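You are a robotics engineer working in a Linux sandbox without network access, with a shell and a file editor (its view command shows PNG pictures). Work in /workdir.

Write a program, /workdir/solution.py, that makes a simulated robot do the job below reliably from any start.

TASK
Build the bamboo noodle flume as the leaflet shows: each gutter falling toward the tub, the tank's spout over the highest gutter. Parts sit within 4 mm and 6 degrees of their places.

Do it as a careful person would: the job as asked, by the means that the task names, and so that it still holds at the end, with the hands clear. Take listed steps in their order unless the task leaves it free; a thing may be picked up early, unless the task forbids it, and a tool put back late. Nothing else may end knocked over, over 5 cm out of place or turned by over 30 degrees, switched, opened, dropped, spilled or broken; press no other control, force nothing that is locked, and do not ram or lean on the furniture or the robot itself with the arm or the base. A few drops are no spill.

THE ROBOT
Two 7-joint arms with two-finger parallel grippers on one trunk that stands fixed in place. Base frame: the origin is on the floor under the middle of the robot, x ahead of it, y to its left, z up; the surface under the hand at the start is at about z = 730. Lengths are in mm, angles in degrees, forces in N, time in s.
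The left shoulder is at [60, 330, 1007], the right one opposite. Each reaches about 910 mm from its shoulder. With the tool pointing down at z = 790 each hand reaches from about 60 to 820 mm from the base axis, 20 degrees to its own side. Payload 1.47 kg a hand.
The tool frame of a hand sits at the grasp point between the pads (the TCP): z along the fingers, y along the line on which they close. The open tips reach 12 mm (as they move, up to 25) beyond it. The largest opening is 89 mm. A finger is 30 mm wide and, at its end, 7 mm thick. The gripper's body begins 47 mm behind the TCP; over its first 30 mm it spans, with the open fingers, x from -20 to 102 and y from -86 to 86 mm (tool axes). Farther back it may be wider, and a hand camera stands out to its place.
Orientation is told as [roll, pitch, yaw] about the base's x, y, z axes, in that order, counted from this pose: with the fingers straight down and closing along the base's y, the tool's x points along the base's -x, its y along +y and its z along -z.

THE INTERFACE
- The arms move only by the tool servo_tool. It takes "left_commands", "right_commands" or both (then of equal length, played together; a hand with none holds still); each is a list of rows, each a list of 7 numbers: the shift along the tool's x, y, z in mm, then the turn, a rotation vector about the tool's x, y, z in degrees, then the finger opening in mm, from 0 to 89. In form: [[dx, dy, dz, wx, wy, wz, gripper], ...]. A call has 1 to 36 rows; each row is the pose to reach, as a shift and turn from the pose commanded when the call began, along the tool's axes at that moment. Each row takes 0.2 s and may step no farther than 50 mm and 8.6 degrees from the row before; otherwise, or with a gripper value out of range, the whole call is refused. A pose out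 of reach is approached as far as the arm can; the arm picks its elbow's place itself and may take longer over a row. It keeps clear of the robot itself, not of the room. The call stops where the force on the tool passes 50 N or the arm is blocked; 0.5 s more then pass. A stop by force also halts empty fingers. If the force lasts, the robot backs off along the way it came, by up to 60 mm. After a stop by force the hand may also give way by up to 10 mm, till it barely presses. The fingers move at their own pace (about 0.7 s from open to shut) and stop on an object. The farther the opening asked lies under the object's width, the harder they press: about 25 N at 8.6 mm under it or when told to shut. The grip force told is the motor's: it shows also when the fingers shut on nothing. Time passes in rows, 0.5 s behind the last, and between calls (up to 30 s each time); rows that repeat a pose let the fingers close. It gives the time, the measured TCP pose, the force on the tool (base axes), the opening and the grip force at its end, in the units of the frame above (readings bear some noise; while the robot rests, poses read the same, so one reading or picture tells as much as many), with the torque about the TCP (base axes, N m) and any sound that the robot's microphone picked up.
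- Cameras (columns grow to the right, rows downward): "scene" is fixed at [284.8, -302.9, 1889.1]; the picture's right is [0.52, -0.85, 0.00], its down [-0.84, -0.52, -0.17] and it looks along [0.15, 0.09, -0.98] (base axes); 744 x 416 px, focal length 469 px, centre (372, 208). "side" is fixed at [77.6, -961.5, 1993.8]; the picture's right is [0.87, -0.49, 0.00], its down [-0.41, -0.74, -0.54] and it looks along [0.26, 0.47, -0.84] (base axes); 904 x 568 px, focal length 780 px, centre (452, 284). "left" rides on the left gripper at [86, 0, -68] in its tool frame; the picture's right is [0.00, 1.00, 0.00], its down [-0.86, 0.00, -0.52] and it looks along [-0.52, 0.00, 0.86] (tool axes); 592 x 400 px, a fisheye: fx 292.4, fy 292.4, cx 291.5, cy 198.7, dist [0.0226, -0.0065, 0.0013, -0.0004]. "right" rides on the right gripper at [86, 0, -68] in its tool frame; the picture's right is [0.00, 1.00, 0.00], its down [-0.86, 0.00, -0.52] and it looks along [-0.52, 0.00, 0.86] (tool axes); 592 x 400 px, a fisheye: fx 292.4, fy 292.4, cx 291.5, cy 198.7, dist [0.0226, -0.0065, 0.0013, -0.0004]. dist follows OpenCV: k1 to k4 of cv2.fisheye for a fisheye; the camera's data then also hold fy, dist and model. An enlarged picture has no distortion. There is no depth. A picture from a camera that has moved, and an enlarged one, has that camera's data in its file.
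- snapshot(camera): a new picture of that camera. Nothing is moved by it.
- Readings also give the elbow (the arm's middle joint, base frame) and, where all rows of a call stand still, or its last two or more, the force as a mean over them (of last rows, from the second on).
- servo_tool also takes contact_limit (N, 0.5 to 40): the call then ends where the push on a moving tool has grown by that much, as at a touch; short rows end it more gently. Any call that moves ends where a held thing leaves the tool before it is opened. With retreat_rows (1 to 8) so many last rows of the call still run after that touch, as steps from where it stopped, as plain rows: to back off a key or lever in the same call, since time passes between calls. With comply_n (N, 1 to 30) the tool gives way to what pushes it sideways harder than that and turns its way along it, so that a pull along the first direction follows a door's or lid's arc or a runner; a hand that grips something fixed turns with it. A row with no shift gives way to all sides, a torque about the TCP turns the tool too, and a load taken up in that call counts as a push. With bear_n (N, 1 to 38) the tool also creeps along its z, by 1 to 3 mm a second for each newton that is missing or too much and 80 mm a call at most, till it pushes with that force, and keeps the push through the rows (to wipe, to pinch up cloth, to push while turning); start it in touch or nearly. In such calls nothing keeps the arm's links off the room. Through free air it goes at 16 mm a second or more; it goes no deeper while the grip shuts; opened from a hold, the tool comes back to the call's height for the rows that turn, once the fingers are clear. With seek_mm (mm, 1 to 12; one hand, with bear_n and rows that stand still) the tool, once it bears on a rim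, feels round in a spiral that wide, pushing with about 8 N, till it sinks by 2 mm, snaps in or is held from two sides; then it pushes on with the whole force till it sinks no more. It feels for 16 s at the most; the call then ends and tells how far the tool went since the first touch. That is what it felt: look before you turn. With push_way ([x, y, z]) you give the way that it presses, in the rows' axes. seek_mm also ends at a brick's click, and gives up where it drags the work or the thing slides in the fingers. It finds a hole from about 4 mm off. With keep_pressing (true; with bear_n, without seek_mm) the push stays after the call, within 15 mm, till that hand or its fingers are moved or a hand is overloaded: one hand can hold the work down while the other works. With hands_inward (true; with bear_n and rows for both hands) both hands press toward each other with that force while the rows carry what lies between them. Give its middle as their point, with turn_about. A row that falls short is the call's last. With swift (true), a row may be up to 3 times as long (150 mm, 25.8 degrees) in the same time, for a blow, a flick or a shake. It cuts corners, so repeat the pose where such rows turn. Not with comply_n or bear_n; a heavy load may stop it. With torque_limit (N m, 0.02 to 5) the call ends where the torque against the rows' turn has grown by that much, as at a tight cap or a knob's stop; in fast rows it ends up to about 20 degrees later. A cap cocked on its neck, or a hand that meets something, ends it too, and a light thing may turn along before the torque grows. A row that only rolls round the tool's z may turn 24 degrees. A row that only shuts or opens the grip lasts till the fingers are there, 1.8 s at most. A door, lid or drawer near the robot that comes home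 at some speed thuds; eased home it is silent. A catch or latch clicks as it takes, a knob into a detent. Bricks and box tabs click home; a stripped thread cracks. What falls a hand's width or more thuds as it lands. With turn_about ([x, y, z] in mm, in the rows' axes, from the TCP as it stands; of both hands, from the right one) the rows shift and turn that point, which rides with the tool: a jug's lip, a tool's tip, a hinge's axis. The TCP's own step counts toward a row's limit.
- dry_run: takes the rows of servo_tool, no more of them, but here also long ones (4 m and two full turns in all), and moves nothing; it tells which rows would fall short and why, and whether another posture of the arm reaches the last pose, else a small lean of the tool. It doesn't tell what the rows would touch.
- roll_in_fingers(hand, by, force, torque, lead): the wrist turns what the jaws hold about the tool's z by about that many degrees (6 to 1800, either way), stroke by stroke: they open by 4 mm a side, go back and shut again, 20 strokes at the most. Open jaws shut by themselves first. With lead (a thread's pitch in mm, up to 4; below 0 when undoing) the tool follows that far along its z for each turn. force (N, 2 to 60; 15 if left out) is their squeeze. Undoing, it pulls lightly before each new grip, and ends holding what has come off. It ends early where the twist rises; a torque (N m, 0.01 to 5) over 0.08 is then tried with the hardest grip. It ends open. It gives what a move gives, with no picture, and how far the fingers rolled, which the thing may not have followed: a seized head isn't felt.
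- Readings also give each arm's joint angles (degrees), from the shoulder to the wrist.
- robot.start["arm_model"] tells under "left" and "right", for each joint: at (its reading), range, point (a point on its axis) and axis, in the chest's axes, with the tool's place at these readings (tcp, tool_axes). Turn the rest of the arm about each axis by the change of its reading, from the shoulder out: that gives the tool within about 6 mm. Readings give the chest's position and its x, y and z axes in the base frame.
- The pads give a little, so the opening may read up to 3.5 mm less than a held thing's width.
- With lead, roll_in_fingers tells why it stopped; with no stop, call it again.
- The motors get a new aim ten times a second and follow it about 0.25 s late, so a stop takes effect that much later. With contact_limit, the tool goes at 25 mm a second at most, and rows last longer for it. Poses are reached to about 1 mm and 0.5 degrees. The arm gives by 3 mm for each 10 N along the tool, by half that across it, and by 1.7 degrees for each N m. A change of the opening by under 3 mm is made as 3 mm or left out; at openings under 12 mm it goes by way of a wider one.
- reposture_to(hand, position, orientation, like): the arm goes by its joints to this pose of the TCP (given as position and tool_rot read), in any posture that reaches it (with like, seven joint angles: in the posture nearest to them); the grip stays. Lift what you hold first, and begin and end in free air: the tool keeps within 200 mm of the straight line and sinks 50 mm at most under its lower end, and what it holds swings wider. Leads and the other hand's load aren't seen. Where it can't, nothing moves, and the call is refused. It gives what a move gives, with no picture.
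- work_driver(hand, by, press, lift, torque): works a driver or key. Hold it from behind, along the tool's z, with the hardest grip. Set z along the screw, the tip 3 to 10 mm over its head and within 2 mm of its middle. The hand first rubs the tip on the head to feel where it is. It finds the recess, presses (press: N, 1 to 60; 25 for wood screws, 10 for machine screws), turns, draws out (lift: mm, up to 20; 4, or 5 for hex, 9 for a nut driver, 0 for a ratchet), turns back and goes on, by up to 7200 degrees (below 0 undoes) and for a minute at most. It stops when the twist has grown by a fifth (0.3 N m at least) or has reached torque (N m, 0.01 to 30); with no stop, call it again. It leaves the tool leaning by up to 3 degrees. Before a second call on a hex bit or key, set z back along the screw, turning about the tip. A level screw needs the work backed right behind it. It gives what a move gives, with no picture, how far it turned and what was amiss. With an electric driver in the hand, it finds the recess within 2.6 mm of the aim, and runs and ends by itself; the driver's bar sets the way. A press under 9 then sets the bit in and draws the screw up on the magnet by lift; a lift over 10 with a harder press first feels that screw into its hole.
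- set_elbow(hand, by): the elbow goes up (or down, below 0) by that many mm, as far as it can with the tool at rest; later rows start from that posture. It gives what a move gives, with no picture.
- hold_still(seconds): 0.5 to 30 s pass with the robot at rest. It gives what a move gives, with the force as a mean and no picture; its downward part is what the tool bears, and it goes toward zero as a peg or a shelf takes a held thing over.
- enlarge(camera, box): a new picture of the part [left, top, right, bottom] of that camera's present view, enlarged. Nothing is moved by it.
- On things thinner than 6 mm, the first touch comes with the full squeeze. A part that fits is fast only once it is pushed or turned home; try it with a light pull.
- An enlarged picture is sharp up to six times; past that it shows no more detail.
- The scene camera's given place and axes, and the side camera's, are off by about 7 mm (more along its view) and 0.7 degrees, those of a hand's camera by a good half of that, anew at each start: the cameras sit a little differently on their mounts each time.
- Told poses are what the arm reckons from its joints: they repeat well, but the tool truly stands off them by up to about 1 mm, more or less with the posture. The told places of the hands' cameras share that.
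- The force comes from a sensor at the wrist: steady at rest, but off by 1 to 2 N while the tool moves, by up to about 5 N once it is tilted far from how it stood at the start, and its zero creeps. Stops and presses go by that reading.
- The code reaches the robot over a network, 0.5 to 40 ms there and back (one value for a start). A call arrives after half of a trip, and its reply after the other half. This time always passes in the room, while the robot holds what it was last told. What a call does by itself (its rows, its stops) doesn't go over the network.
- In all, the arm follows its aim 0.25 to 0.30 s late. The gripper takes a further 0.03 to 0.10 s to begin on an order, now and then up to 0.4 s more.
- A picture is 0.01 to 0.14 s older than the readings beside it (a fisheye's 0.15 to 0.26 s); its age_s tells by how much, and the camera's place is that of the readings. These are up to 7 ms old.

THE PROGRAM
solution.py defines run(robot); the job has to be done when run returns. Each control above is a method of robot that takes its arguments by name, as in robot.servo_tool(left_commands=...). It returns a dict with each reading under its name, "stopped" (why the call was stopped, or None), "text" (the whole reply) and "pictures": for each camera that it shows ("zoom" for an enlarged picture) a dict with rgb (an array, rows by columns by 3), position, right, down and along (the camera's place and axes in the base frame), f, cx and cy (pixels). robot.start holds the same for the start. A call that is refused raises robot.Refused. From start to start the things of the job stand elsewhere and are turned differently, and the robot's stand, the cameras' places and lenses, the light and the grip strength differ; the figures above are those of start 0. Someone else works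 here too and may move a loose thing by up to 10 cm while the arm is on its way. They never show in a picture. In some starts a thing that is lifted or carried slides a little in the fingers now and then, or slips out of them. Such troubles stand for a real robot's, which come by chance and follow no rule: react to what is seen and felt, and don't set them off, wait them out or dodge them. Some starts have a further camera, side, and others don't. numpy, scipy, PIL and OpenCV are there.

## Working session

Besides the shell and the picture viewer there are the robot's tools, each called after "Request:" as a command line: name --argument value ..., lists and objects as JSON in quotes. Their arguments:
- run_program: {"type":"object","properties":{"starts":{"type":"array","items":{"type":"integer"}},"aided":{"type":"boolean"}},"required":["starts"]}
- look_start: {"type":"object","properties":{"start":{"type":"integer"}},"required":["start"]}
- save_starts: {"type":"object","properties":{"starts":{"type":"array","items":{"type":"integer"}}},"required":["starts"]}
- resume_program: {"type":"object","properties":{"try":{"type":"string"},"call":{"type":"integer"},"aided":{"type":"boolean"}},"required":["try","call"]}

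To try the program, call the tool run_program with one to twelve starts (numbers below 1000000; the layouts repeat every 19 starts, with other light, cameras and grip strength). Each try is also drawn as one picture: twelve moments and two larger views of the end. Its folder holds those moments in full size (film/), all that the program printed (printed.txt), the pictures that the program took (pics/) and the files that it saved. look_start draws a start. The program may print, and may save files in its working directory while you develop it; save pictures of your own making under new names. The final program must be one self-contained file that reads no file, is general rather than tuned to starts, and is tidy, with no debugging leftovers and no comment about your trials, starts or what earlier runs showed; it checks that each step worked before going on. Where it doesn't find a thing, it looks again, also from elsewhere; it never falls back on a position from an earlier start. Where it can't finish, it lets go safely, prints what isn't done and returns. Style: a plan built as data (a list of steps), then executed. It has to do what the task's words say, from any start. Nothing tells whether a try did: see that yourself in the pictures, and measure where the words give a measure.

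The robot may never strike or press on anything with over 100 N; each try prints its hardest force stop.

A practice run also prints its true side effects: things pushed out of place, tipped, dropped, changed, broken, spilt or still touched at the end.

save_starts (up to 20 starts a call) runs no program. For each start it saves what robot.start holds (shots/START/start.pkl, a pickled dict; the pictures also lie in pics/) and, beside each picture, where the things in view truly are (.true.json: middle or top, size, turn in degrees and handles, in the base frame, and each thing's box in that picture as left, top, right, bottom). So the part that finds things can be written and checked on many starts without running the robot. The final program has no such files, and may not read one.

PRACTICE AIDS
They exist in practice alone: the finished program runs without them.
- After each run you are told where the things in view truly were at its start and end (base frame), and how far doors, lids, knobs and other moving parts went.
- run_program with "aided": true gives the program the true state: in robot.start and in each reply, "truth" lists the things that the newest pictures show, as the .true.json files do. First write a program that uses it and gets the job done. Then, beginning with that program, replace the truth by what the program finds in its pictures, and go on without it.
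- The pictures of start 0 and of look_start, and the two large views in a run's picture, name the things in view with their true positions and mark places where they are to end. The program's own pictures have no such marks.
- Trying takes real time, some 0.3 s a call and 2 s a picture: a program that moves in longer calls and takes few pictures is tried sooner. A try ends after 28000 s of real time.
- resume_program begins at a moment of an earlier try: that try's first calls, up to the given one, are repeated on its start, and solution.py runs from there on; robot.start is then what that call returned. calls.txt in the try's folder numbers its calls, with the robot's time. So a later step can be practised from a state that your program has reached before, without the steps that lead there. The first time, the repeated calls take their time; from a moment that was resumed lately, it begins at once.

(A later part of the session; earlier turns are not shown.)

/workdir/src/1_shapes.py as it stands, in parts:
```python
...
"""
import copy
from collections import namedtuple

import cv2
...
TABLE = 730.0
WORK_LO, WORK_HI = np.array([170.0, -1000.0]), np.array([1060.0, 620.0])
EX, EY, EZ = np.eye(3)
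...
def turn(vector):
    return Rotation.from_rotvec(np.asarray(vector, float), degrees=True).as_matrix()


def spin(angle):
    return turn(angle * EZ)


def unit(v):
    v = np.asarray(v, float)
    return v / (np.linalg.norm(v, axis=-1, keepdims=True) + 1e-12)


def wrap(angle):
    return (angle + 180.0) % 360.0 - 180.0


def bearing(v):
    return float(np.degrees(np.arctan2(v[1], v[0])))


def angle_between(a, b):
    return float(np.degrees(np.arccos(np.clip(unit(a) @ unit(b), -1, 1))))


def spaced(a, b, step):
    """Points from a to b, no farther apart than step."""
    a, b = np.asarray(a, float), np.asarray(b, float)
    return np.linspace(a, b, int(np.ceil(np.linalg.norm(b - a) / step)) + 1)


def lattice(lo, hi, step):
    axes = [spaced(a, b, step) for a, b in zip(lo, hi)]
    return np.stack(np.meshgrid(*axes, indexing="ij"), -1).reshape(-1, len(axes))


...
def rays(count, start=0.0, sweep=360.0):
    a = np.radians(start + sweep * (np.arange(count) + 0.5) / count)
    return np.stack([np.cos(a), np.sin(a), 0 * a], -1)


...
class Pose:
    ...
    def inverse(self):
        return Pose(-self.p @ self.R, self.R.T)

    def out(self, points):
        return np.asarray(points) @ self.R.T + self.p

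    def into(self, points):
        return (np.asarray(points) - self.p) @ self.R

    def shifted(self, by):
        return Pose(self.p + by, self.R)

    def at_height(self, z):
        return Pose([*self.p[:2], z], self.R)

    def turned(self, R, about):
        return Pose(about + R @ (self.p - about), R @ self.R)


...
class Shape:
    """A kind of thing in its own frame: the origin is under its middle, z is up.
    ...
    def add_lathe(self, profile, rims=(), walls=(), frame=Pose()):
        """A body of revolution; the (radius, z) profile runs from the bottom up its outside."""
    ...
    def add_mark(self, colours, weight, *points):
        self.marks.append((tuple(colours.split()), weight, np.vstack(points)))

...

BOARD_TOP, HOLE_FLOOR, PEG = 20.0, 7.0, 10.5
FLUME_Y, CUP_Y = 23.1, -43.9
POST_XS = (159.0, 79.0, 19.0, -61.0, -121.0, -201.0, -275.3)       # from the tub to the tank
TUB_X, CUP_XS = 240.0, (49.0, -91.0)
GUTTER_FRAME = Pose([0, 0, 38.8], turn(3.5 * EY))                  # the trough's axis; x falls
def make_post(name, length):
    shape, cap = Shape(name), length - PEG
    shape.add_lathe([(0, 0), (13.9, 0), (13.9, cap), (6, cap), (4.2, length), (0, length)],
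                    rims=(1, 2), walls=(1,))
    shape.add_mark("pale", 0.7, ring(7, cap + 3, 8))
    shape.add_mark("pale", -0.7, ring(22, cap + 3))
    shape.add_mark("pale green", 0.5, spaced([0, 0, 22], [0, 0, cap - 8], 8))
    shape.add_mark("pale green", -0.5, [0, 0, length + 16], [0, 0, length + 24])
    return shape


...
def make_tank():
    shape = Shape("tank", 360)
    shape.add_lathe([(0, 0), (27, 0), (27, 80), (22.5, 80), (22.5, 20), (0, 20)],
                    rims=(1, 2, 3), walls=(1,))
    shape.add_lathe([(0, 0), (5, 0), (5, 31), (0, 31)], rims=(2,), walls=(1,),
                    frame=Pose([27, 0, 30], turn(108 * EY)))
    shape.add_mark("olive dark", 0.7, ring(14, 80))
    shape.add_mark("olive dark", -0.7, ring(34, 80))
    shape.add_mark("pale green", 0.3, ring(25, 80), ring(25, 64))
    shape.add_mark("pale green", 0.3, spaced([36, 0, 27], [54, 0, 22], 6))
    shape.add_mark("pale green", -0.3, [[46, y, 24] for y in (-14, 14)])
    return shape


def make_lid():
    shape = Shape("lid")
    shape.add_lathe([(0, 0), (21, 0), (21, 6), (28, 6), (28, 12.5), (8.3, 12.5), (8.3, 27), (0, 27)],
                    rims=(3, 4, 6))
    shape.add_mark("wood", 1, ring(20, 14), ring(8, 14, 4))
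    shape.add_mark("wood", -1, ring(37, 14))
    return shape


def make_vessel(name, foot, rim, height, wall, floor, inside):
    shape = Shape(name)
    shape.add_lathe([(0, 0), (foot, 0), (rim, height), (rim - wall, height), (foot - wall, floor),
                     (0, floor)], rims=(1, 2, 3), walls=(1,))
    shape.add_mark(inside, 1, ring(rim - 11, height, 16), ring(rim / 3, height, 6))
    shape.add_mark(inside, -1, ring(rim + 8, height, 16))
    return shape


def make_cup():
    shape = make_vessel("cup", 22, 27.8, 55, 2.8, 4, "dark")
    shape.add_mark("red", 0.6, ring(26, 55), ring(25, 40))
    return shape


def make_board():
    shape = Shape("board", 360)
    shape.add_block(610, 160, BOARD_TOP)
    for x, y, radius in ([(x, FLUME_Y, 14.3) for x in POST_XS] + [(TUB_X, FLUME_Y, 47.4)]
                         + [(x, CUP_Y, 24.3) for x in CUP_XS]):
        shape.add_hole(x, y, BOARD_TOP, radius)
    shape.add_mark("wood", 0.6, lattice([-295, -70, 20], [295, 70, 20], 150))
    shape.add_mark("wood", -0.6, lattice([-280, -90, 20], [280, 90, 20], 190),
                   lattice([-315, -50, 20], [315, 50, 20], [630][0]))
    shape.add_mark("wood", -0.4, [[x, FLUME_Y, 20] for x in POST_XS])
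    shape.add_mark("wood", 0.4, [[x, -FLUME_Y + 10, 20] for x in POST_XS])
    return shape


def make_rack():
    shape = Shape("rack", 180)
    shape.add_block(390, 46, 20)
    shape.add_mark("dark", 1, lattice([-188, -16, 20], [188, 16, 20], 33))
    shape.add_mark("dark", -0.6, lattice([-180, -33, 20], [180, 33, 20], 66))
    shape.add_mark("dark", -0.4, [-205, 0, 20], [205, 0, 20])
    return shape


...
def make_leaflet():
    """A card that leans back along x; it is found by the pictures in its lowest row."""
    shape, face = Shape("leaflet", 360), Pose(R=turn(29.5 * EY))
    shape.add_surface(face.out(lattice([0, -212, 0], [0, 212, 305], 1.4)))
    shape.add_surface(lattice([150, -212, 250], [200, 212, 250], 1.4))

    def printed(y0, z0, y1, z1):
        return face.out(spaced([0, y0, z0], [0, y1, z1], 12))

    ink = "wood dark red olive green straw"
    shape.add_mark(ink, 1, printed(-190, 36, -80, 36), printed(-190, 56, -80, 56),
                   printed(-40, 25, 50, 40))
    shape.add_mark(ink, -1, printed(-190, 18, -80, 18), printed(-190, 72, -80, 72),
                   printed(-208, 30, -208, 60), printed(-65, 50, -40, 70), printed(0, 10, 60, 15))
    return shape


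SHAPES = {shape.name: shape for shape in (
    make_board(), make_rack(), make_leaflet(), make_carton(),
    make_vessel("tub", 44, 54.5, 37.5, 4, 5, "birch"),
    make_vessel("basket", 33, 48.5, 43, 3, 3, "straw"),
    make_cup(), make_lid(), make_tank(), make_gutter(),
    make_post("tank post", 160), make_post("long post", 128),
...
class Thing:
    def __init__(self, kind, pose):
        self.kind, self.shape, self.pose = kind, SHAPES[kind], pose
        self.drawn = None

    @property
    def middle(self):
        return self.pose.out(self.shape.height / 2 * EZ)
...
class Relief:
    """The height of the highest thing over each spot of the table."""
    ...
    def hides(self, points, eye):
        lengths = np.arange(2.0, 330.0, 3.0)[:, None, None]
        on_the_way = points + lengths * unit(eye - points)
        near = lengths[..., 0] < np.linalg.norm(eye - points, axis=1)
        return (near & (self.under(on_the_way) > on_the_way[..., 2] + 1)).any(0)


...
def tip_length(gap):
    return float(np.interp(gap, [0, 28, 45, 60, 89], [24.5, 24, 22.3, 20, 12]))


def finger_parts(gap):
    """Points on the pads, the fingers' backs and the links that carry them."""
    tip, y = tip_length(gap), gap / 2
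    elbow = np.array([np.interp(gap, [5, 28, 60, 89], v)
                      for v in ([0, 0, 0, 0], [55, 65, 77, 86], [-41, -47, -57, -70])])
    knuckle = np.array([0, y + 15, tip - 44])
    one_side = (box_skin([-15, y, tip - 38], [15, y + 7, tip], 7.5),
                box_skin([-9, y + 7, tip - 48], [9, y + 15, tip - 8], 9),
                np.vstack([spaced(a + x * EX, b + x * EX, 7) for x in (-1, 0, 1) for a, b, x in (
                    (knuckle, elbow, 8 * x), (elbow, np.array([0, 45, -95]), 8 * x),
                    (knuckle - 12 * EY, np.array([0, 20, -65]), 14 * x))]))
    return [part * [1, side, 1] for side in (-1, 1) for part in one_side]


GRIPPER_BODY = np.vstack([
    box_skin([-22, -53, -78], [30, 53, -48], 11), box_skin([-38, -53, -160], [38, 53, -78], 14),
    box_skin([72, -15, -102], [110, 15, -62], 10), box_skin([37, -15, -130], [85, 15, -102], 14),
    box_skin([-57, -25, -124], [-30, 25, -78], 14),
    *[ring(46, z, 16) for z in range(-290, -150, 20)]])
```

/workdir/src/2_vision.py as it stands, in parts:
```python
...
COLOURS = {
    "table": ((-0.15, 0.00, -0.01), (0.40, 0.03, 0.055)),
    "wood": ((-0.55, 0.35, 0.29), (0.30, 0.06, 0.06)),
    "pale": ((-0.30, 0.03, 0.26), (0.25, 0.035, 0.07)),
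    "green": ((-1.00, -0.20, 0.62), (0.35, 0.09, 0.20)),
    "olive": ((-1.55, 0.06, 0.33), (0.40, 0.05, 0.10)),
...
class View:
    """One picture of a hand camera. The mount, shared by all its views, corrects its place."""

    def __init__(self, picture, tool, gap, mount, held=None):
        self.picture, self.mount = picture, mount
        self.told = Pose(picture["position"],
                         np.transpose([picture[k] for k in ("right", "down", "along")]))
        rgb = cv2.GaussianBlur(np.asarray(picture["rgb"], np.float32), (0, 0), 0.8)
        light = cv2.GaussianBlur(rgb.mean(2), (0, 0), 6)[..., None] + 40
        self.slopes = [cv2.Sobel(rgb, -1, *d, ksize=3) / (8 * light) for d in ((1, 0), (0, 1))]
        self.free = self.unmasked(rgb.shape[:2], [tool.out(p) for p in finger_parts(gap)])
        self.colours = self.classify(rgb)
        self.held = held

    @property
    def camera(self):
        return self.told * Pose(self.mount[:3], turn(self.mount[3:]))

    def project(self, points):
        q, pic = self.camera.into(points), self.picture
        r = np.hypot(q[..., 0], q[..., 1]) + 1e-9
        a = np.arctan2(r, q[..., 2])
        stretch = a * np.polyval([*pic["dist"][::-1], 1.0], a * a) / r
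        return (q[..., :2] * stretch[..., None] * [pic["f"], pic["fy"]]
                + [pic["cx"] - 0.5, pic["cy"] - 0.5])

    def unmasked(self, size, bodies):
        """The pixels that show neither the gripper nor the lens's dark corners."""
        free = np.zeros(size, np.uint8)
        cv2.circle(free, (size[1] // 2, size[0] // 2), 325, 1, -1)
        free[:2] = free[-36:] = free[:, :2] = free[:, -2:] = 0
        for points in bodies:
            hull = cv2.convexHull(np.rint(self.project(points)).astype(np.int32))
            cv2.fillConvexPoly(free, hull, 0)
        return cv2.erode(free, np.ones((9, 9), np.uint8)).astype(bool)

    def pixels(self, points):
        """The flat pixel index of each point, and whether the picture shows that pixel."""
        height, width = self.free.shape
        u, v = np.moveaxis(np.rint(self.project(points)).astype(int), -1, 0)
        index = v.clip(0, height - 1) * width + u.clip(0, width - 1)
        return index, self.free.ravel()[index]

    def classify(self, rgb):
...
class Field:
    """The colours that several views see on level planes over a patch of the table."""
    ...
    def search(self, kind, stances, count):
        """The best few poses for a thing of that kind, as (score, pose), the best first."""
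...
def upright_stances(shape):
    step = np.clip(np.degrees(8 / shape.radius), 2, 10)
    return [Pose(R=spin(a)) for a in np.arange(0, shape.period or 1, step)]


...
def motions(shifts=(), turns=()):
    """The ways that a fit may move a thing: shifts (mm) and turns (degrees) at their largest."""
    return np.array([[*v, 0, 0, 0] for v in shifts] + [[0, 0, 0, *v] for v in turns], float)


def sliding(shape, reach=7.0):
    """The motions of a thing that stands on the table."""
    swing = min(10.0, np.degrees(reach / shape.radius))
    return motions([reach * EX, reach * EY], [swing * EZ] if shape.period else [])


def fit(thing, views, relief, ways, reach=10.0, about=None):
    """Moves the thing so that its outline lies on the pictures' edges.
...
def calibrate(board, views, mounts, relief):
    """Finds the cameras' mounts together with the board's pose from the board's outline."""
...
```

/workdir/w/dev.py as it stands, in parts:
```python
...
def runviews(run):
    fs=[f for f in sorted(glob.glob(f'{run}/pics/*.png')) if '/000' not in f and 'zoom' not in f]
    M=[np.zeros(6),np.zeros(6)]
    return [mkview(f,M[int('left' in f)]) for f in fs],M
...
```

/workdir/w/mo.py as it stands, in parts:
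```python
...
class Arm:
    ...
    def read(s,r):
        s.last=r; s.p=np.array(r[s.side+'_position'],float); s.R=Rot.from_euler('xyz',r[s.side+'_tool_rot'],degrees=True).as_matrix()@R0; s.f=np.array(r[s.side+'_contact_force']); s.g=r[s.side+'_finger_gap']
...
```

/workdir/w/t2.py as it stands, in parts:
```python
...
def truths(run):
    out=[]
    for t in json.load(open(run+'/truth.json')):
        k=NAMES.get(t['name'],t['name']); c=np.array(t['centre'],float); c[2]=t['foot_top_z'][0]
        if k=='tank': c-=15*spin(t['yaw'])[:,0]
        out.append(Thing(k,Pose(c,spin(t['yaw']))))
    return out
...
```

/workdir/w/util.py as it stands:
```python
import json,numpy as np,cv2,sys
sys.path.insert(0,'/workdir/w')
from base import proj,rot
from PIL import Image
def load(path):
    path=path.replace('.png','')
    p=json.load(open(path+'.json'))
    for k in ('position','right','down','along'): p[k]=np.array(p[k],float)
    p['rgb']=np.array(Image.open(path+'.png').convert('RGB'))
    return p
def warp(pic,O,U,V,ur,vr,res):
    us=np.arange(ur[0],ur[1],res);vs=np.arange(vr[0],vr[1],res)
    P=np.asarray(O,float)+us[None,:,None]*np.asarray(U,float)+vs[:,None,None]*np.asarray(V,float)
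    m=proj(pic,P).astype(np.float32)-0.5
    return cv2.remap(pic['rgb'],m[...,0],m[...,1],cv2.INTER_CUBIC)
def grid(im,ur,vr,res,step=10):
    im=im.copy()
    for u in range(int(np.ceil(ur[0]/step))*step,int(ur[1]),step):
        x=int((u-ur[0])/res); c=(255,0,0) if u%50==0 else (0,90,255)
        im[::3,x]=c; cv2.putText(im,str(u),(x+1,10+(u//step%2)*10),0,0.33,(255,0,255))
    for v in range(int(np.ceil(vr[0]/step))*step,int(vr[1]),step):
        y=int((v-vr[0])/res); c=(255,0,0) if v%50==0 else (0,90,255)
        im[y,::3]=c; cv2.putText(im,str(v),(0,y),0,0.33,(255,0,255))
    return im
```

```bash
cd /workdir && python3 - <<'E'
p='src/1_shapes.py'; s=open(p).read()
s=s.replace("[(0, 0), (13.9, 0), (13.9, cap), (6, cap)","[(0, 0), (14, 0), (14, cap), (6, cap)")
s=s.replace("(27, 80), (22.5, 80), (22.5, 20)","(27, 80), (22.1, 80), (22.1, 20)")
s=s.replace("(28, 6), (28, 12.5), (8.3, 12.5), (8.3, 27), (0, 27)","(27.7, 6), (27.7, 12.5), (8.2, 12.5), (8.2, 26.5),\n                     (0, 26.5)")
s=s.replace("""def make_vessel(name, foot, rim, height, wall, floor, inside):
    shape = Shape(name)
    shape.add_lathe([(0, 0), (foot, 0), (rim, height), (rim - wall, height), (foot - wall, floor),
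                     (0, floor)], rims=(1, 2, 3), walls=(1,))""","""def make_vessel(name, foot, rim, height, wall, floor, inside, rims=(1, 2)):
    shape = Shape(name)
    shape.add_lathe([(0, 0), (foot, 0), (rim, height), (rim - wall, height), (foot - wall, floor),
                     (0, floor)], rims, walls=(1,))""")
s=s.replace('make_vessel("cup", 22, 27.8, 55, 2.8, 4, "dark")','make_vessel("cup", 22, 27.7, 55, 2.8, 4, "dark", rims=(1, 2, 3))')
s=s.replace('make_vessel("tub", 44, 54.5, 37.5','make_vessel("tub", 43.5, 54.7, 37.3').replace('"basket", 33, 48.5','"basket", 33.7, 48.5')
s=s.replace("(x, FLUME_Y, 14.3)","(x, FLUME_Y, 14.1)").replace("-201.0, -275.3)","-201.0, -275.2)")
s=s.replace("lattice([-315, -50, 20], [315, 50, 20], [630][0]))","[[x, y, 20] for x in (-315, 315) for y in (-50, 50)])")
s=s.replace("""    shape.add_mark("dark", 1, lattice([-188, -16, 20], [188, 16, 20], 33))
    shape.add_mark("dark", -0.6, lattice([-180, -33, 20], [180, 33, 20], 66))
    shape.add_mark("dark", -0.4, [-205, 0, 20], [205, 0, 20])
""","""    inside = lattice([-188, -16, 20], [188, 16, 20], 33)
    shape.add_mark("dark", 0.6, inside)
    shape.add_mark("table", -0.4, inside)
    shape.add_mark("table", 0.4, lattice([-180, -36, 20], [180, 36, 20], 72))
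    shape.add_mark("dark", -0.3, [-205, 0, 20], [205, 0, 20])
""")
s=s.replace("""    shape.add_mark(ink, 1, printed(-190, 36, -80, 36), printed(-190, 56, -80, 56),
                   printed(-40, 25, 50, 40))
    shape.add_mark(ink, -1, printed(-190, 18, -80, 18), printed(-190, 72, -80, 72),
                   printed(-208, 30, -208, 60), printed(-65, 50, -40, 70), printed(0, 10, 60, 15))
""","""    pictures = printed(-190, 36, -80, 36), printed(-190, 56, -80, 56), printed(-40, 25, 50, 40)
    paper = (printed(-190, 18, -80, 18), printed(-190, 72, -80, 72), printed(-208, 30, -208, 60),
             printed(-65, 50, -40, 70), printed(0, 10, 60, 15))
    shape.add_mark("wood dark red olive green straw", 0.5, *pictures)
    shape.add_mark("table", -0.5, *pictures)
    shape.add_mark("table", 0.5, *paper)
""").replace("""    ink = "wood dark red olive green straw"\n""","")
open(p,'w').write(s)
E
cat > w/t5.py <<'E'
from t2 import *
for run in sys.argv[1:]:
    run=glob.glob('runs/00[79]_start'+run)[0]
    V,M=runviews(run); T=truths(run); t0=time.time()
    tb=[t for t in T if t.kind=='board'][0]
    b=Thing('board',tb.pose); calibrate(b,V,M,Relief([]))
    F=Field([v for v in V if v.told.p[2]>1100],WORK_LO,WORK_HI)
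    print(run); known=[b]
    for k in list(SHAPES)[1:]:
        r=F.search(k,upright_stances(SHAPES[k]),5 if 'post' in k else 4 if k=='gutter' else 3 if k=='cup' else 2)
        s='';rel=Relief(known)
        for sc,p in r:
            c=Thing(k,p); vs=sorted(V,key=lambda v:np.linalg.norm(v.camera.p[:2]-p.p[:2]))[:7]
            ways=sliding(c.shape)
            if 'post' in k: c.pose=p.shifted(3*EZ); ways=np.vstack([ways,motions([5*EZ])])
            q=fit(c,vs,rel,ways) if len(c.shape.edges) else 1
            if k=='gutter':
                c2=Thing(k,p.turned(spin(180),p.p)); q2=fit(c2,vs,rel,ways)
                if q2>q: c,q,q2=c2,q2,q
            d,_,t=min((np.linalg.norm((t.pose.p-c.pose.p)[:2]),i,t) for i,t in enumerate(T) if t.kind!='board')
            s+=f' {sc:.2f}/{q:.2f}'+(f'*{d:.1f}' if t.kind==k and d<15 else '')
            if k=='gutter' and d<15: s+=f'({q2:.2f})'
            if t.kind==k and d<15 and k in('gutter','tank'): s+=f"y{wrap(bearing(c.pose.R[:,0])-bearing(t.pose.R[:,0])):.0f}"
            if t.kind==k and d<15 and 'post' in k: s+=f'z{c.pose.p[2]-t.pose.p[2]:.0f}'
            if k in('leaflet','rack','carton'): s+=f'[{c.pose.p[0]:.0f},{c.pose.p[1]:.0f},{bearing(p.R[:,0]):.0f}]'
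            if k=='rack' and len(known)==1: known.append(c)
        print(' ',k[:4],s,end=';')
    print(round(time.time()-t0,1))
E
export OMP_NUM_THREADS=1; python3 w/t5.py 0 3 9 10 12 > /tmp/o1 & python3 w/t5.py 2 11 15 17 18 > /tmp/o2; wait; cat /tmp/o1 /tmp/o2
```

```text
runs/007_start0
  rack  0.46/0.73[411,-236,91] 0.44/0.62[411,-274,91];  leaf  0.90/1.00[718,-132,0] 0.78/1.00[958,324,-10];  cart  0.86/0.49[861,285,99] 0.68/0.48[864,267,99];  tub  0.88/0.83*0.5 0.72/0.35;  bask  0.97/0.86*0.9 0.44/0.31*10.7;  cup  1.29/0.57 1.27/0.67*1.5 0.63/0.18;  lid  0.96/0.90*0.8 0.68/0.15;  tank  1.07/0.83*0.6y-3 0.74/0.16;  gutt  0.81/0.79*0.6(0.57)y1 0.76/0.90*1.1(0.67)y1 0.75/0.89*1.6(0.68)y-1 0.61/0.66;  tank  0.78/0.49 0.75/0.61 0.72/0.85*1.0z0 0.58/0.27 0.54/0.23;  long  1.06/0.90*0.6z0 0.70/0.84*0.7z-0 0.54/0.49 0.54/0.39 0.51/0.23;  medi  0.90/0.59*0.5z0 0.78/0.73*0.9z0 0.58/0.51 0.55/0.25 0.52/0.31;  shor  0.75/0.92*1.0z0 0.64/0.84*0.8z-0 0.54/0.26 0.52/0.30 0.52/0.00;4.2
runs/009_start3
  rack  0.54/0.57[408,-200,91] 0.54/0.68[406,-336,89];  leaf  0.91/1.00[722,-296,-8] 0.72/1.00[726,-272,-8];  cart  0.88/0.49[861,235,99] 0.70/0.36[864,216,99];  tub  0.82/0.83*1.3 0.65/0.42;  bask  0.93/0.94*0.7 0.43/0.34*12.3;  cup  1.24/0.68 1.11/0.67*1.0 0.56/0.33;  lid  0.92/0.92*0.7 0.67/0.14;  tank  1.04/0.76*0.5y2 0.96/0.33;  gutt  0.83/0.86*0.4(0.69)y0 0.79/0.85*1.7(0.73)y0 0.78/0.82*1.1(0.65)y0 0.62/0.68;  tank  0.71/0.22 0.68/0.53 0.65/0.38 0.61/0.80*0.5z0 0.60/0.61;  long  1.02/0.85*1.5z0 0.71/0.87*1.2z0 0.70/0.24 0.68/0.54 0.65/0.42;  medi  0.79/0.63*0.9z1 0.77/0.85*1.1z0 0.65/0.00 0.63/0.43 0.60/0.00;  shor  0.89/0.78*0.7z-1 0.81/0.72*0.7z0 0.64/0.00 0.61/0.27 0.57/0.24;4.0
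runs/009_start9
  rack  0.51/0.69[401,-235,89] 0.50/0.70[401,-201,89];  leaf  0.86/1.00[666,-180,-12] 0.74/1.00[974,-688,-4];  cart  0.87/0.48[862,334,99] 0.70/0.44[865,311,99];  tub  0.94/0.84*1.3 0.60/0.32;  bask  0.97/0.91*1.3 0.48/0.37*9.8;  cup  1.24/0.67*0.7 1.20/0.60 0.58/0.26;  lid  0.96/0.86*1.0 0.68/0.13;  tank  1.10/0.84*1.4y3 0.78/0.19;  gutt  0.90/0.88*1.8(0.69)y1 0.85/0.93*1.5(0.75)y-0 0.81/0.87*1.8(0.72)y0 0.64/0.67;  tank  0.89/0.74 0.80/0.51 0.75/0.84*1.2z0 0.71/0.48 0.61/0.60;  long  0.97/0.88*1.2z-0 0.71/0.52 0.69/0.91*1.3z0 0.55/0.24 0.54/0.22;  medi  1.08/0.78*0.8z0 0.65/0.39 0.62/0.28 0.57/0.33 0.55/0.20;  shor  0.84/0.70*1.0z-0 0.77/0.95*1.1z0 0.61/0.30 0.58/0.24 0.57/0.25;4.1
runs/009_start10
  rack  0.66/0.69[391,-283,89] 0.59/0.58[389,-409,89];  leaf  0.82/1.00[674,-228,-4] 0.73/1.00[970,-764,-2];  cart  0.84/0.48[863,236,99] 0.68/0.32[869,195,99];  tub  0.94/0.80*1.1 0.69/0.52;  bask  0.97/0.84*1.9 0.44/0.29*12.1;  cup  1.26/0.65*1.0 1.17/0.55 0.61/0.24;  lid  0.95/0.76*1.2 0.70/0.04;  tank  1.10/0.79*0.7y1 0.94/0.31;  gutt  0.88/0.87*1.1(0.66)y0 0.85/0.79*0.4(0.61)y0 0.83/0.92*1.9(0.65)y-0 0.63/0.57;  tank  0.71/0.57 0.70/0.91*0.7z-0 0.63/0.19 0.61/0.23 0.60/0.25;  long  0.95/0.94*0.9z-0 0.78/0.26 0.75/0.22 0.74/0.83*1.4z-0 0.66/0.15;  medi  0.92/0.60*0.6z-1 0.66/0.91*0.7z0 0.64/0.23 0.62/0.22 0.58/0.00;  shor  0.96/0.68*0.6z-1 0.88/0.78*1.1z1 0.67/0.27 0.65/0.00 0.61/0.00;4.4
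runs/009_start12
  rack  0.56/0.63[538,-114,89] 0.53/0.70[539,-74,89];  leaf  0.93/1.00[838,-128,-12] 0.72/1.00[798,576,90];  cart  0.58/0.36[971,445,75] 0.55/0.35[982,469,67];  tub  0.86/0.75*2.3 0.63/0.50;  bask  0.96/0.84*2.0 0.45/0.36*11.6;  cup  1.31/0.76*0.8 1.17/0.70 0.70/0.31;  lid  0.94/0.84*1.2 0.67/0.09;  tank  1.08/0.88*0.7y-6 0.74/0.35;  gutt  0.81/0.74*1.4(0.58)y0 0.75/0.95*2.0(0.66)y0 0.73/0.88*2.0(0.68)y0 0.59/0.53;  tank  0.73/0.67 0.72/0.81*1.5z-1 0.66/0.71 0.60/0.27 0.58/0.44;  long  0.80/0.89*1.6z0 0.65/0.93*1.3z0 0.62/0.51 0.61/0.32 0.52/0.24;  medi  0.93/0.88*1.2z-0 0.81/0.90*1.3z-0 0.65/0.41 0.53/0.28 0.51/0.38;  shor  0.88/0.83*0.9z-1 0.81/0.72*1.3z0 0.67/0.42 0.57/0.31 0.54/0.13;4.3
runs/007_start2
  rack  0.64/0.80[501,-200,89] 0.57/0.76[501,-231,89];  leaf  0.92/1.00[838,-140,-18] 0.79/1.00[830,-164,-18];  cart  0.58/0.57[956,342,95] 0.52/0.35[942,276,87];  tub  0.92/0.88*0.8 0.51/0.44;  bask  0.97/0.88*0.9 0.51/0.49;  cup  1.24/0.63*0.6 1.15/0.68 0.63/0.40;  lid  0.93/0.87*0.8 0.64/0.21;  tank  1.10/0.77*1.4y6 0.79/0.00;  gutt  0.87/0.90*1.7(0.61)y0 0.85/0.88*1.7(0.64)y0 0.78/0.91*1.1(0.66)y0 0.64/0.75*9.9(0.56)y-0;  tank  0.96/0.83*0.8z0 0.74/0.48 0.71/0.65 0.65/0.21 0.65/0.71;  long  0.93/0.92*0.6z-1 0.90/0.90*0.4z-0 0.60/0.37 0.59/0.36 0.56/0.50;  medi  0.86/0.77*0.7z-0 0.73/0.77*1.0z-1 0.68/0.41 0.56/0.46 0.56/0.45;  shor  0.92/0.69*0.5z-0 0.82/0.67*0.8z-0 0.67/0.36 0.54/0.35 0.50/0.00;4.1
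runs/009_start11
  rack  0.41/0.61[408,-173,91] 0.41/0.68[408,-132,91];  leaf  0.85/1.00[698,-216,-12] 0.74/1.00[974,332,-2];  cart  0.86/0.48[861,335,99] 0.69/0.43[863,321,99];  tub  0.92/0.82*0.5 0.59/0.33;  bask  0.96/0.92*1.1 0.47/0.73*0.8;  cup  1.29/0.70*0.9 1.23/0.64 0.60/0.25;  lid  0.94/0.82*1.2 0.75/0.00;  tank  1.06/0.80*0.7y-3 0.74/0.41;  gutt  0.87/0.79*0.3(0.54)y1 0.83/0.85*0.8(0.67)y0 0.82/0.93*0.6(0.79)y-0 0.62/0.44;  tank  0.76/0.66 0.71/0.78*0.3z-0 0.65/0.68 0.58/0.19 0.55/0.22;  long  0.83/0.93*0.3z0 0.71/0.44 0.68/0.92*0.5z0 0.60/0.23 0.57/0.48;  medi  1.01/0.78*0.7z-0 0.82/0.96*0.8z0 0.62/0.00 0.58/0.26 0.58/0.26;  shor  0.82/0.73*0.6z-0 0.75/0.54 0.74/0.98*1.0z0 0.62/0.28 0.59/0.27;3.9
runs/009_start15
  rack  0.60/0.62[506,-332,89] 0.58/0.72[507,-292,89];  leaf  0.96/1.00[806,-192,-4] 0.77/1.00[806,-168,-4];  cart  0.71/0.88[959,248,103] 0.58/0.42[970,176,99];  tub  0.80/0.83*2.4 0.51/0.25;  bask  0.98/0.86*0.3 0.45/0.30*12.9;  cup  1.30/0.66*1.1 1.19/0.64 0.55/0.33;  lid  0.96/0.87*0.4 0.68/0.09;  tank  1.07/0.82*1.4y-2 0.93/0.35;  gutt  0.88/0.90*0.6(0.71)y-0 0.86/0.86*0.5(0.61)y1 0.82/0.88*1.0(0.65)y0 0.64/0.66;  tank  0.84/0.80*0.7z-0 0.71/0.69 0.69/0.58 0.66/0.30 0.56/0.23;  long  0.77/0.88*1.0z0 0.63/0.91*1.1z0 0.57/0.32 0.57/0.53 0.53/0.25;  medi  0.85/0.79*1.1z2 0.85/0.82*1.1z0 0.61/0.26 0.55/0.57 0.51/0.40;  shor  0.90/0.79*0.7z0 0.77/0.98*0.5z1 0.57/0.33 0.51/0.00 0.50/0.50;4.1
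runs/009_start17
  rack  0.46/0.62[398,-248,91] 0.46/0.48[398,-402,91];  leaf  0.94/1.00[714,-240,0] 0.75/1.00[714,-264,0];  cart  0.87/0.52[859,289,99] 0.71/0.42[860,277,99];  tub  0.95/0.81*4.4 0.64/0.36;  bask  0.97/0.89*3.4 0.45/0.35*7.7;  cup  1.22/0.40*3.8 1.19/0.61 0.65/0.39;  lid  0.95/0.75*3.3 0.69/0.15;  tank  1.09/0.62*3.2y2 0.75/0.37;  gutt  0.82/0.81*2.1(0.61)y1 0.82/0.74*3.5(0.59)y-0 0.79/0.84*2.9(0.62)y0 0.61/0.65;  tank  0.79/0.64*2.5z-0 0.70/0.65 0.60/0.60 0.59/0.41 0.58/0.21;  long  0.82/0.88*2.2z-1 0.76/0.83*2.2z0 0.57/0.00 0.56/0.56 0.56/0.41;  medi  0.90/0.64*2.8z-1 0.63/0.55 0.60/0.90*2.0z1 0.57/0.00 0.56/0.25;  shor  0.91/0.74*2.4z-1 0.62/0.93*2.3z1 0.55/0.21 0.54/0.29 0.54/0.22;4.2
runs/009_start18
  rack  0.67/0.73[399,-213,89] 0.66/0.65[399,-175,91];  leaf  0.83/1.00[730,-80,-12] 0.72/1.00[974,-696,-2];  cart  0.85/0.55[864,335,99] 0.70/0.43[868,310,99];  tub  0.94/0.71*1.0 0.59/0.26;  bask  0.97/0.76*0.5 0.44/0.29*11.8;  cup  1.26/0.71*1.1 1.22/0.56 0.61/0.25;  lid  0.92/0.96*0.9 0.68/0.00;  tank  1.09/0.83*0.6y0 0.74/0.26;  gutt  0.89/0.85*0.7(0.66)y1 0.88/0.78*0.6(0.65)y-0 0.87/0.86*0.3(0.71)y-0 0.63/0.75*12.2(0.67)y0;  tank  0.97/0.64 0.83/0.85*0.7z0 0.65/0.31 0.59/0.26 0.58/0.21;  long  0.82/0.88*0.4z-0 0.69/0.93*0.3z0 0.61/0.45 0.60/0.30 0.59/0.24;  medi  0.91/0.88*0.9z1 0.74/0.86*0.2z-0 0.73/0.36 0.62/0.41 0.61/0.33;  shor  1.04/0.74*0.7z-0 0.71/0.75*1.0z-0 0.62/0.31 0.61/0.23 0.60/0.00;4.2
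```

```bash
cd /workdir && python3 - <<'E'
p='src/1_shapes.py'; s=open(p).read()
s=s.replace("""    shape.add_mark("dark", -0.3, [-205, 0, 20], [205, 0, 20])
""","""    shape.add_mark("dark", 0.2, [[x, y, 20] for x in (-188, 188) for y in (-14, 14)])
    shape.add_mark("dark", -0.3, [[x, y, 20] for x in (-205, 205) for y in (-14, 14)])
""")
s=s.replace("BOARD_TOP, HOLE_FLOOR, PEG = 20.0, 7.0, 10.5","BOARD_TOP, HOLE_FLOOR, RECESS_FLOOR, PEG = 20.0, 7.0, 10.0, 10.5")
s=s.replace("""        self.drawn = None

""","""        self.drawn = None
        self.seat = None                            # its pose on the board, once it is in place

""")
s=s.replace("import copy\n","import copy\nimport itertools\n").replace("from collections import namedtuple\n","from collections import Counter, namedtuple\nfrom functools import lru_cache\n")
s=s.replace("def finger_parts(gap):","@lru_cache(maxsize=None)\ndef finger_parts(gap):")
open(p,'w').write(s)
p='src/2_vision.py'; s=open(p).read()
s=s.replace("""    def __init__(self, picture, tool, gap, mount, held=None):
        self.picture, self.mount = picture, mount
""","""    def __init__(self, picture, tool, gap, mount):
        self.picture, self.tool, self.mount = picture, tool, mount
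""")
s=s.replace("""        self.free = self.unmasked(rgb.shape[:2], [tool.out(p) for p in finger_parts(gap)])
        self.colours = self.classify(rgb)
        self.held = held
""","""        self.free = np.zeros(rgb.shape[:2], bool)
        rows, columns = np.indices(self.free.shape)
        self.free[6:-38, 6:-6] = True               # the gripper's body fills the lowest rows
        self.free &= np.hypot(columns - picture["cx"], rows - picture["cy"]) < 320
        self.free = self.without(*[tool.out(p) for p in finger_parts(round(gap))]).free
        self.colours = self.classify(rgb)
""")
a=s.index("    def unmasked"); b=s.index("    def pixels")
s=s[:a]+'''    def without(self, *bodies):
        """The same view with what these clouds of points cover left out."""
        covered = np.zeros(self.free.shape, np.uint8)
        for points in bodies:
            hull = cv2.convexHull(np.rint(self.project(points)).astype(np.int32))
            cv2.fillConvexPoly(covered, hull, 1)
        view = copy.copy(self)
        view.free = self.free & (cv2.dilate(covered, np.ones((7, 7), np.uint8)) == 0)
        return view

'''+s[b:]
s+='''

def presence(thing, view, relief):
    """The share of the thing's own colours that shows at its place; None if that is out of sight."""
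    shares = []
    for colours, weight, points in thing.shape.marks:
        if weight > 0 and "table" not in colours:
            points = thing.pose.out(points)
            index, shown = view.pixels(points)
            shown &= np.linalg.norm(points - view.camera.p, axis=1) < 480
            shown &= ~relief.hides(points, view.camera.p)
            if shown.mean() < 0.7:
                return None
            channels = [list(COLOURS).index(c) for c in colours]
            shares.append(view.colours[index[shown]][:, channels].sum(1).mean())
    return max(shares)
'''
open(p,'w').write(s)
E
cat > src/3_world.py <<'E'


# ---------------------------------------------------------------------------------------------
# What is where
# ---------------------------------------------------------------------------------------------

POSTS = ("tank post", "long post", "medium post", "short post")
FITTINGS = ("board", "rack", "leaflet", "carton")
STOCK = Counter({**dict.fromkeys(SHAPES, 1), "cup": 2, "gutter": 3, **dict.fromkeys(POSTS[1:], 2)})


class World:
    def __init__(self):
        self.things = []
        self.footholds = []                         # spots where parts were seen to stand

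    @property
    def board(self):
        return next((t for t in self.things if t.kind == "board"), None)

    def relief(self, *without):
        return Relief([t for t in self.things if t not in without])

    def loose(self, kind=None):
        return [t for t in self.things
                if t.seat is None and t.kind not in FITTINGS and kind in (None, t.kind)]

    def missing(self):
        return STOCK - Counter(t.kind for t in self.things)

    def set_board(self, pose):
        self.board.pose = pose
        for thing in self.things:
            if thing.seat is not None:
                thing.pose = pose * thing.seat

    def is_taken(self, thing):
        """Whether known things fill the room that this one would need."""
        cells, heights = thing.cells()
        others = Relief([t for t in self.things if t.kind != "rack" or thing.kind not in POSTS])
        level = BOARD_TOP + 1 if thing.kind in POSTS else 1
        return np.mean(others.top[cells] > TABLE + level) > 0.3

    def examine(self, kind, pose, views, relief):
        """Fits a thing of that kind near a rough pose; returns the fit's quality and the thing."""
        shape, results = SHAPES[kind], []
        if not len(shape.edges):
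            return 0.6, Thing(kind, pose)
        views = sorted(views, key=lambda v: np.linalg.norm((v.camera.p - pose.p)[:2]))[:7]
        starts = [pose]
        if kind == "gutter":
            starts.append(pose.turned(spin(180), pose.p))
        if kind in POSTS:
            starts = [pose.at_height(TABLE), pose.at_height(TABLE + HOLE_FLOOR)]
        for start in starts:
            thing = Thing(kind, start)
            results.append((fit(thing, views, relief, sliding(shape)), thing))
        return max(results, key=lambda result: result[0])

    def discover(self, views, lo=WORK_LO, hi=WORK_HI, kinds=tuple(SHAPES)):
        """Adds those missing things that the views show in a patch of the table."""
        field = Field(views, np.maximum(lo, WORK_LO), np.minimum(hi, WORK_HI))
        for group in [(k,) for k in kinds if k not in POSTS] + [[k for k in kinds if k in POSTS]]:
            relief, candidates = self.relief(), []
            for kind in group:
                wanted = self.missing()[kind]
                if not wanted:
                    continue
                spare = 5 if kind in POSTS else 0 if kind in FITTINGS else 2
                for score, pose in field.search(kind, upright_stances(SHAPES[kind]), wanted + spare):
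                    if score > 0.4:
                        quality, thing = self.examine(kind, pose, views, relief)
                        if score * quality > (0.2 if kind in FITTINGS else 0.38):
                            candidates.append((quality + 0.3 * score, thing))
            for merit, thing in sorted(candidates, key=lambda candidate: -candidate[0]):
                if self.missing()[thing.kind] and (thing.kind in FITTINGS or not self.is_taken(thing)):
                    self.things.append(thing)
                    note("found", thing, merit)  # DEV
                    if thing.kind not in FITTINGS:
                        self.footholds.append(thing.pose.p[:2])

    def forget_absent(self, view):
        """Drops the loose parts that a view doesn't show at their places; returns them."""
        absent = []
        for thing in self.loose():
            if np.linalg.norm(thing.middle - view.camera.p) < 480:
                share = presence(thing, view, self.relief(thing))
                if share is not None and share < 0.3:
                    note("absent", thing, share)  # DEV
                    absent.append(thing)
        self.things = [t for t in self.things if t not in absent]
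        return absent

    def free_spots(self, thing):
        """Bare spots between the places where parts have stood, the most central first."""
        hull = cv2.convexHull(np.float32(self.footholds))
        spots = np.array([[*p, TABLE] for p in lattice(WORK_LO, WORK_HI, 40)
                          if cv2.pointPolygonTest(hull, tuple(p), True) > 10]).reshape(-1, 3)
        spots = spots[self.relief(thing).under(spots, int(thing.shape.radius) + 24) <= TABLE]
        return spots[np.argsort(np.linalg.norm(spots[:, :2] - [450, 0], axis=1))]
E
cat > src/4_hand.py <<'E'


# ---------------------------------------------------------------------------------------------
# The arms
# ---------------------------------------------------------------------------------------------

class Trouble(Exception):
    """Something didn't go as planned; the step is begun again from a fresh look."""


class Slipped(Trouble):
    """The part has left the fingers."""


FINGERS_DOWN = np.diag([1.0, -1.0, -1.0])
TOLD_ZERO = np.diag([-1.0, 1.0, -1.0])
CAMERA_AT, CAMERA_PITCH = np.array([86.0, 0.0, -68.0]), 31.0


def attitude(heading, lean=0.0, roll=0.0):
    """The camera is on the side of the heading; with a lean the fingers point that way too."""
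    return Rotation.from_euler("ZXY", [heading, roll, -lean], degrees=True).as_matrix() @ FINGERS_DOWN


def ramp(excess, scale):
    return (max(excess, 0.0) / scale) ** 2


class Hand:
    UPPER_ARM, FOREARM, WRIST_LENGTH, WRIST_OFFSET, FOREARM_KINK = 297.7, 351.2, 247.0, 76.0, 12.75

    def __init__(self, robot, side):
        self.robot, self.side = robot, side
        self.sign = 1 if side == "left" else -1
        self.shoulder = np.array([60.0, 330.0 * self.sign, 1007.0])
        self.mount = np.zeros(6)
        self.load = None                            # the part in the fingers
        self.grip = None                            # its pose in the tool's frame
        self.parked = False
        self.read(robot.start)
        self.opening = float(np.clip(self.gap, 0, 89))

    def read(self, reply):
        told = Rotation.from_euler("xyz", reply[f"{self.side}_tool_rot"], degrees=True)
        self.tool = Pose(reply[f"{self.side}_position"], told.as_matrix() @ TOLD_ZERO)
        self.gap = reply[f"{self.side}_finger_gap"]
        if self.load:
            self.load.pose = self.tool * self.grip

    def azimuth(self, point):
        return bearing(point - self.shoulder)

    # What the arm can do

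    def posture(self, tool):
        """With the elbow up: the wrist, the elbow, the wrist's bend and the hand's twist."""
        x, _, z = tool.R.T
        heel = tool.p - self.WRIST_LENGTH * z
        forearm = unit(heel - self.shoulder)
        for _ in range(3):
            offset = unit(forearm - forearm @ z * z)
            wrist = heel - self.WRIST_OFFSET * offset
            span = np.linalg.norm(wrist - self.shoulder)
            ahead = (wrist - self.shoulder) / span
            up = unit(EZ - ahead[2] * ahead)
            cosine = (self.FOREARM ** 2 + span ** 2 - self.UPPER_ARM ** 2) / (2 * self.FOREARM * span)
            dip = np.arccos(np.clip(cosine, -1, 1))
            axis = dip + np.radians(self.FOREARM_KINK)
            forearm = np.cos(axis) * ahead - np.sin(axis) * up
        elbow = wrist - self.FOREARM * (np.cos(dip) * ahead - np.sin(dip) * up)
        bend = np.degrees(np.arctan2(-z @ (np.sin(axis) * ahead + np.cos(axis) * up), z @ forearm))
        return wrist, elbow, bend, angle_between(x, offset)

    def spare_reach(self, tool):
        return self.UPPER_ARM + self.FOREARM - np.linalg.norm(self.posture(tool)[0] - self.shoulder)

    def strain(self, tool):
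        """0 for an easy pose, more near the arm's limits, infinite beyond them."""
        wrist, _, bend, twist = self.posture(tool)
        span = np.linalg.norm(wrist - self.shoulder)
        spare = self.UPPER_ARM + self.FOREARM - span
        if spare < 5 or span < 170 or not 10 < bend < 150 or twist > 160:
            return np.inf
        return ramp(45 - spare, 20) + ramp(230 - span, 30) + ramp(30 - bend, 10) + ramp(twist - 90, 40)

    def body_points(self, tool):
        """Points of the gripper's body and of the forearm's underside."""
        wrist, elbow, _, _ = self.posture(tool)
        side = 45 * unit(np.cross(wrist - elbow, EZ))
        under = [spaced(wrist, elbow, 20) + shift for shift in (-62 * EZ, side - 40 * EZ, -side - 40 * EZ)]
        return np.vstack([tool.out(GRIPPER_BODY), *under])

    def crowding(self, tool, gaps, relief):
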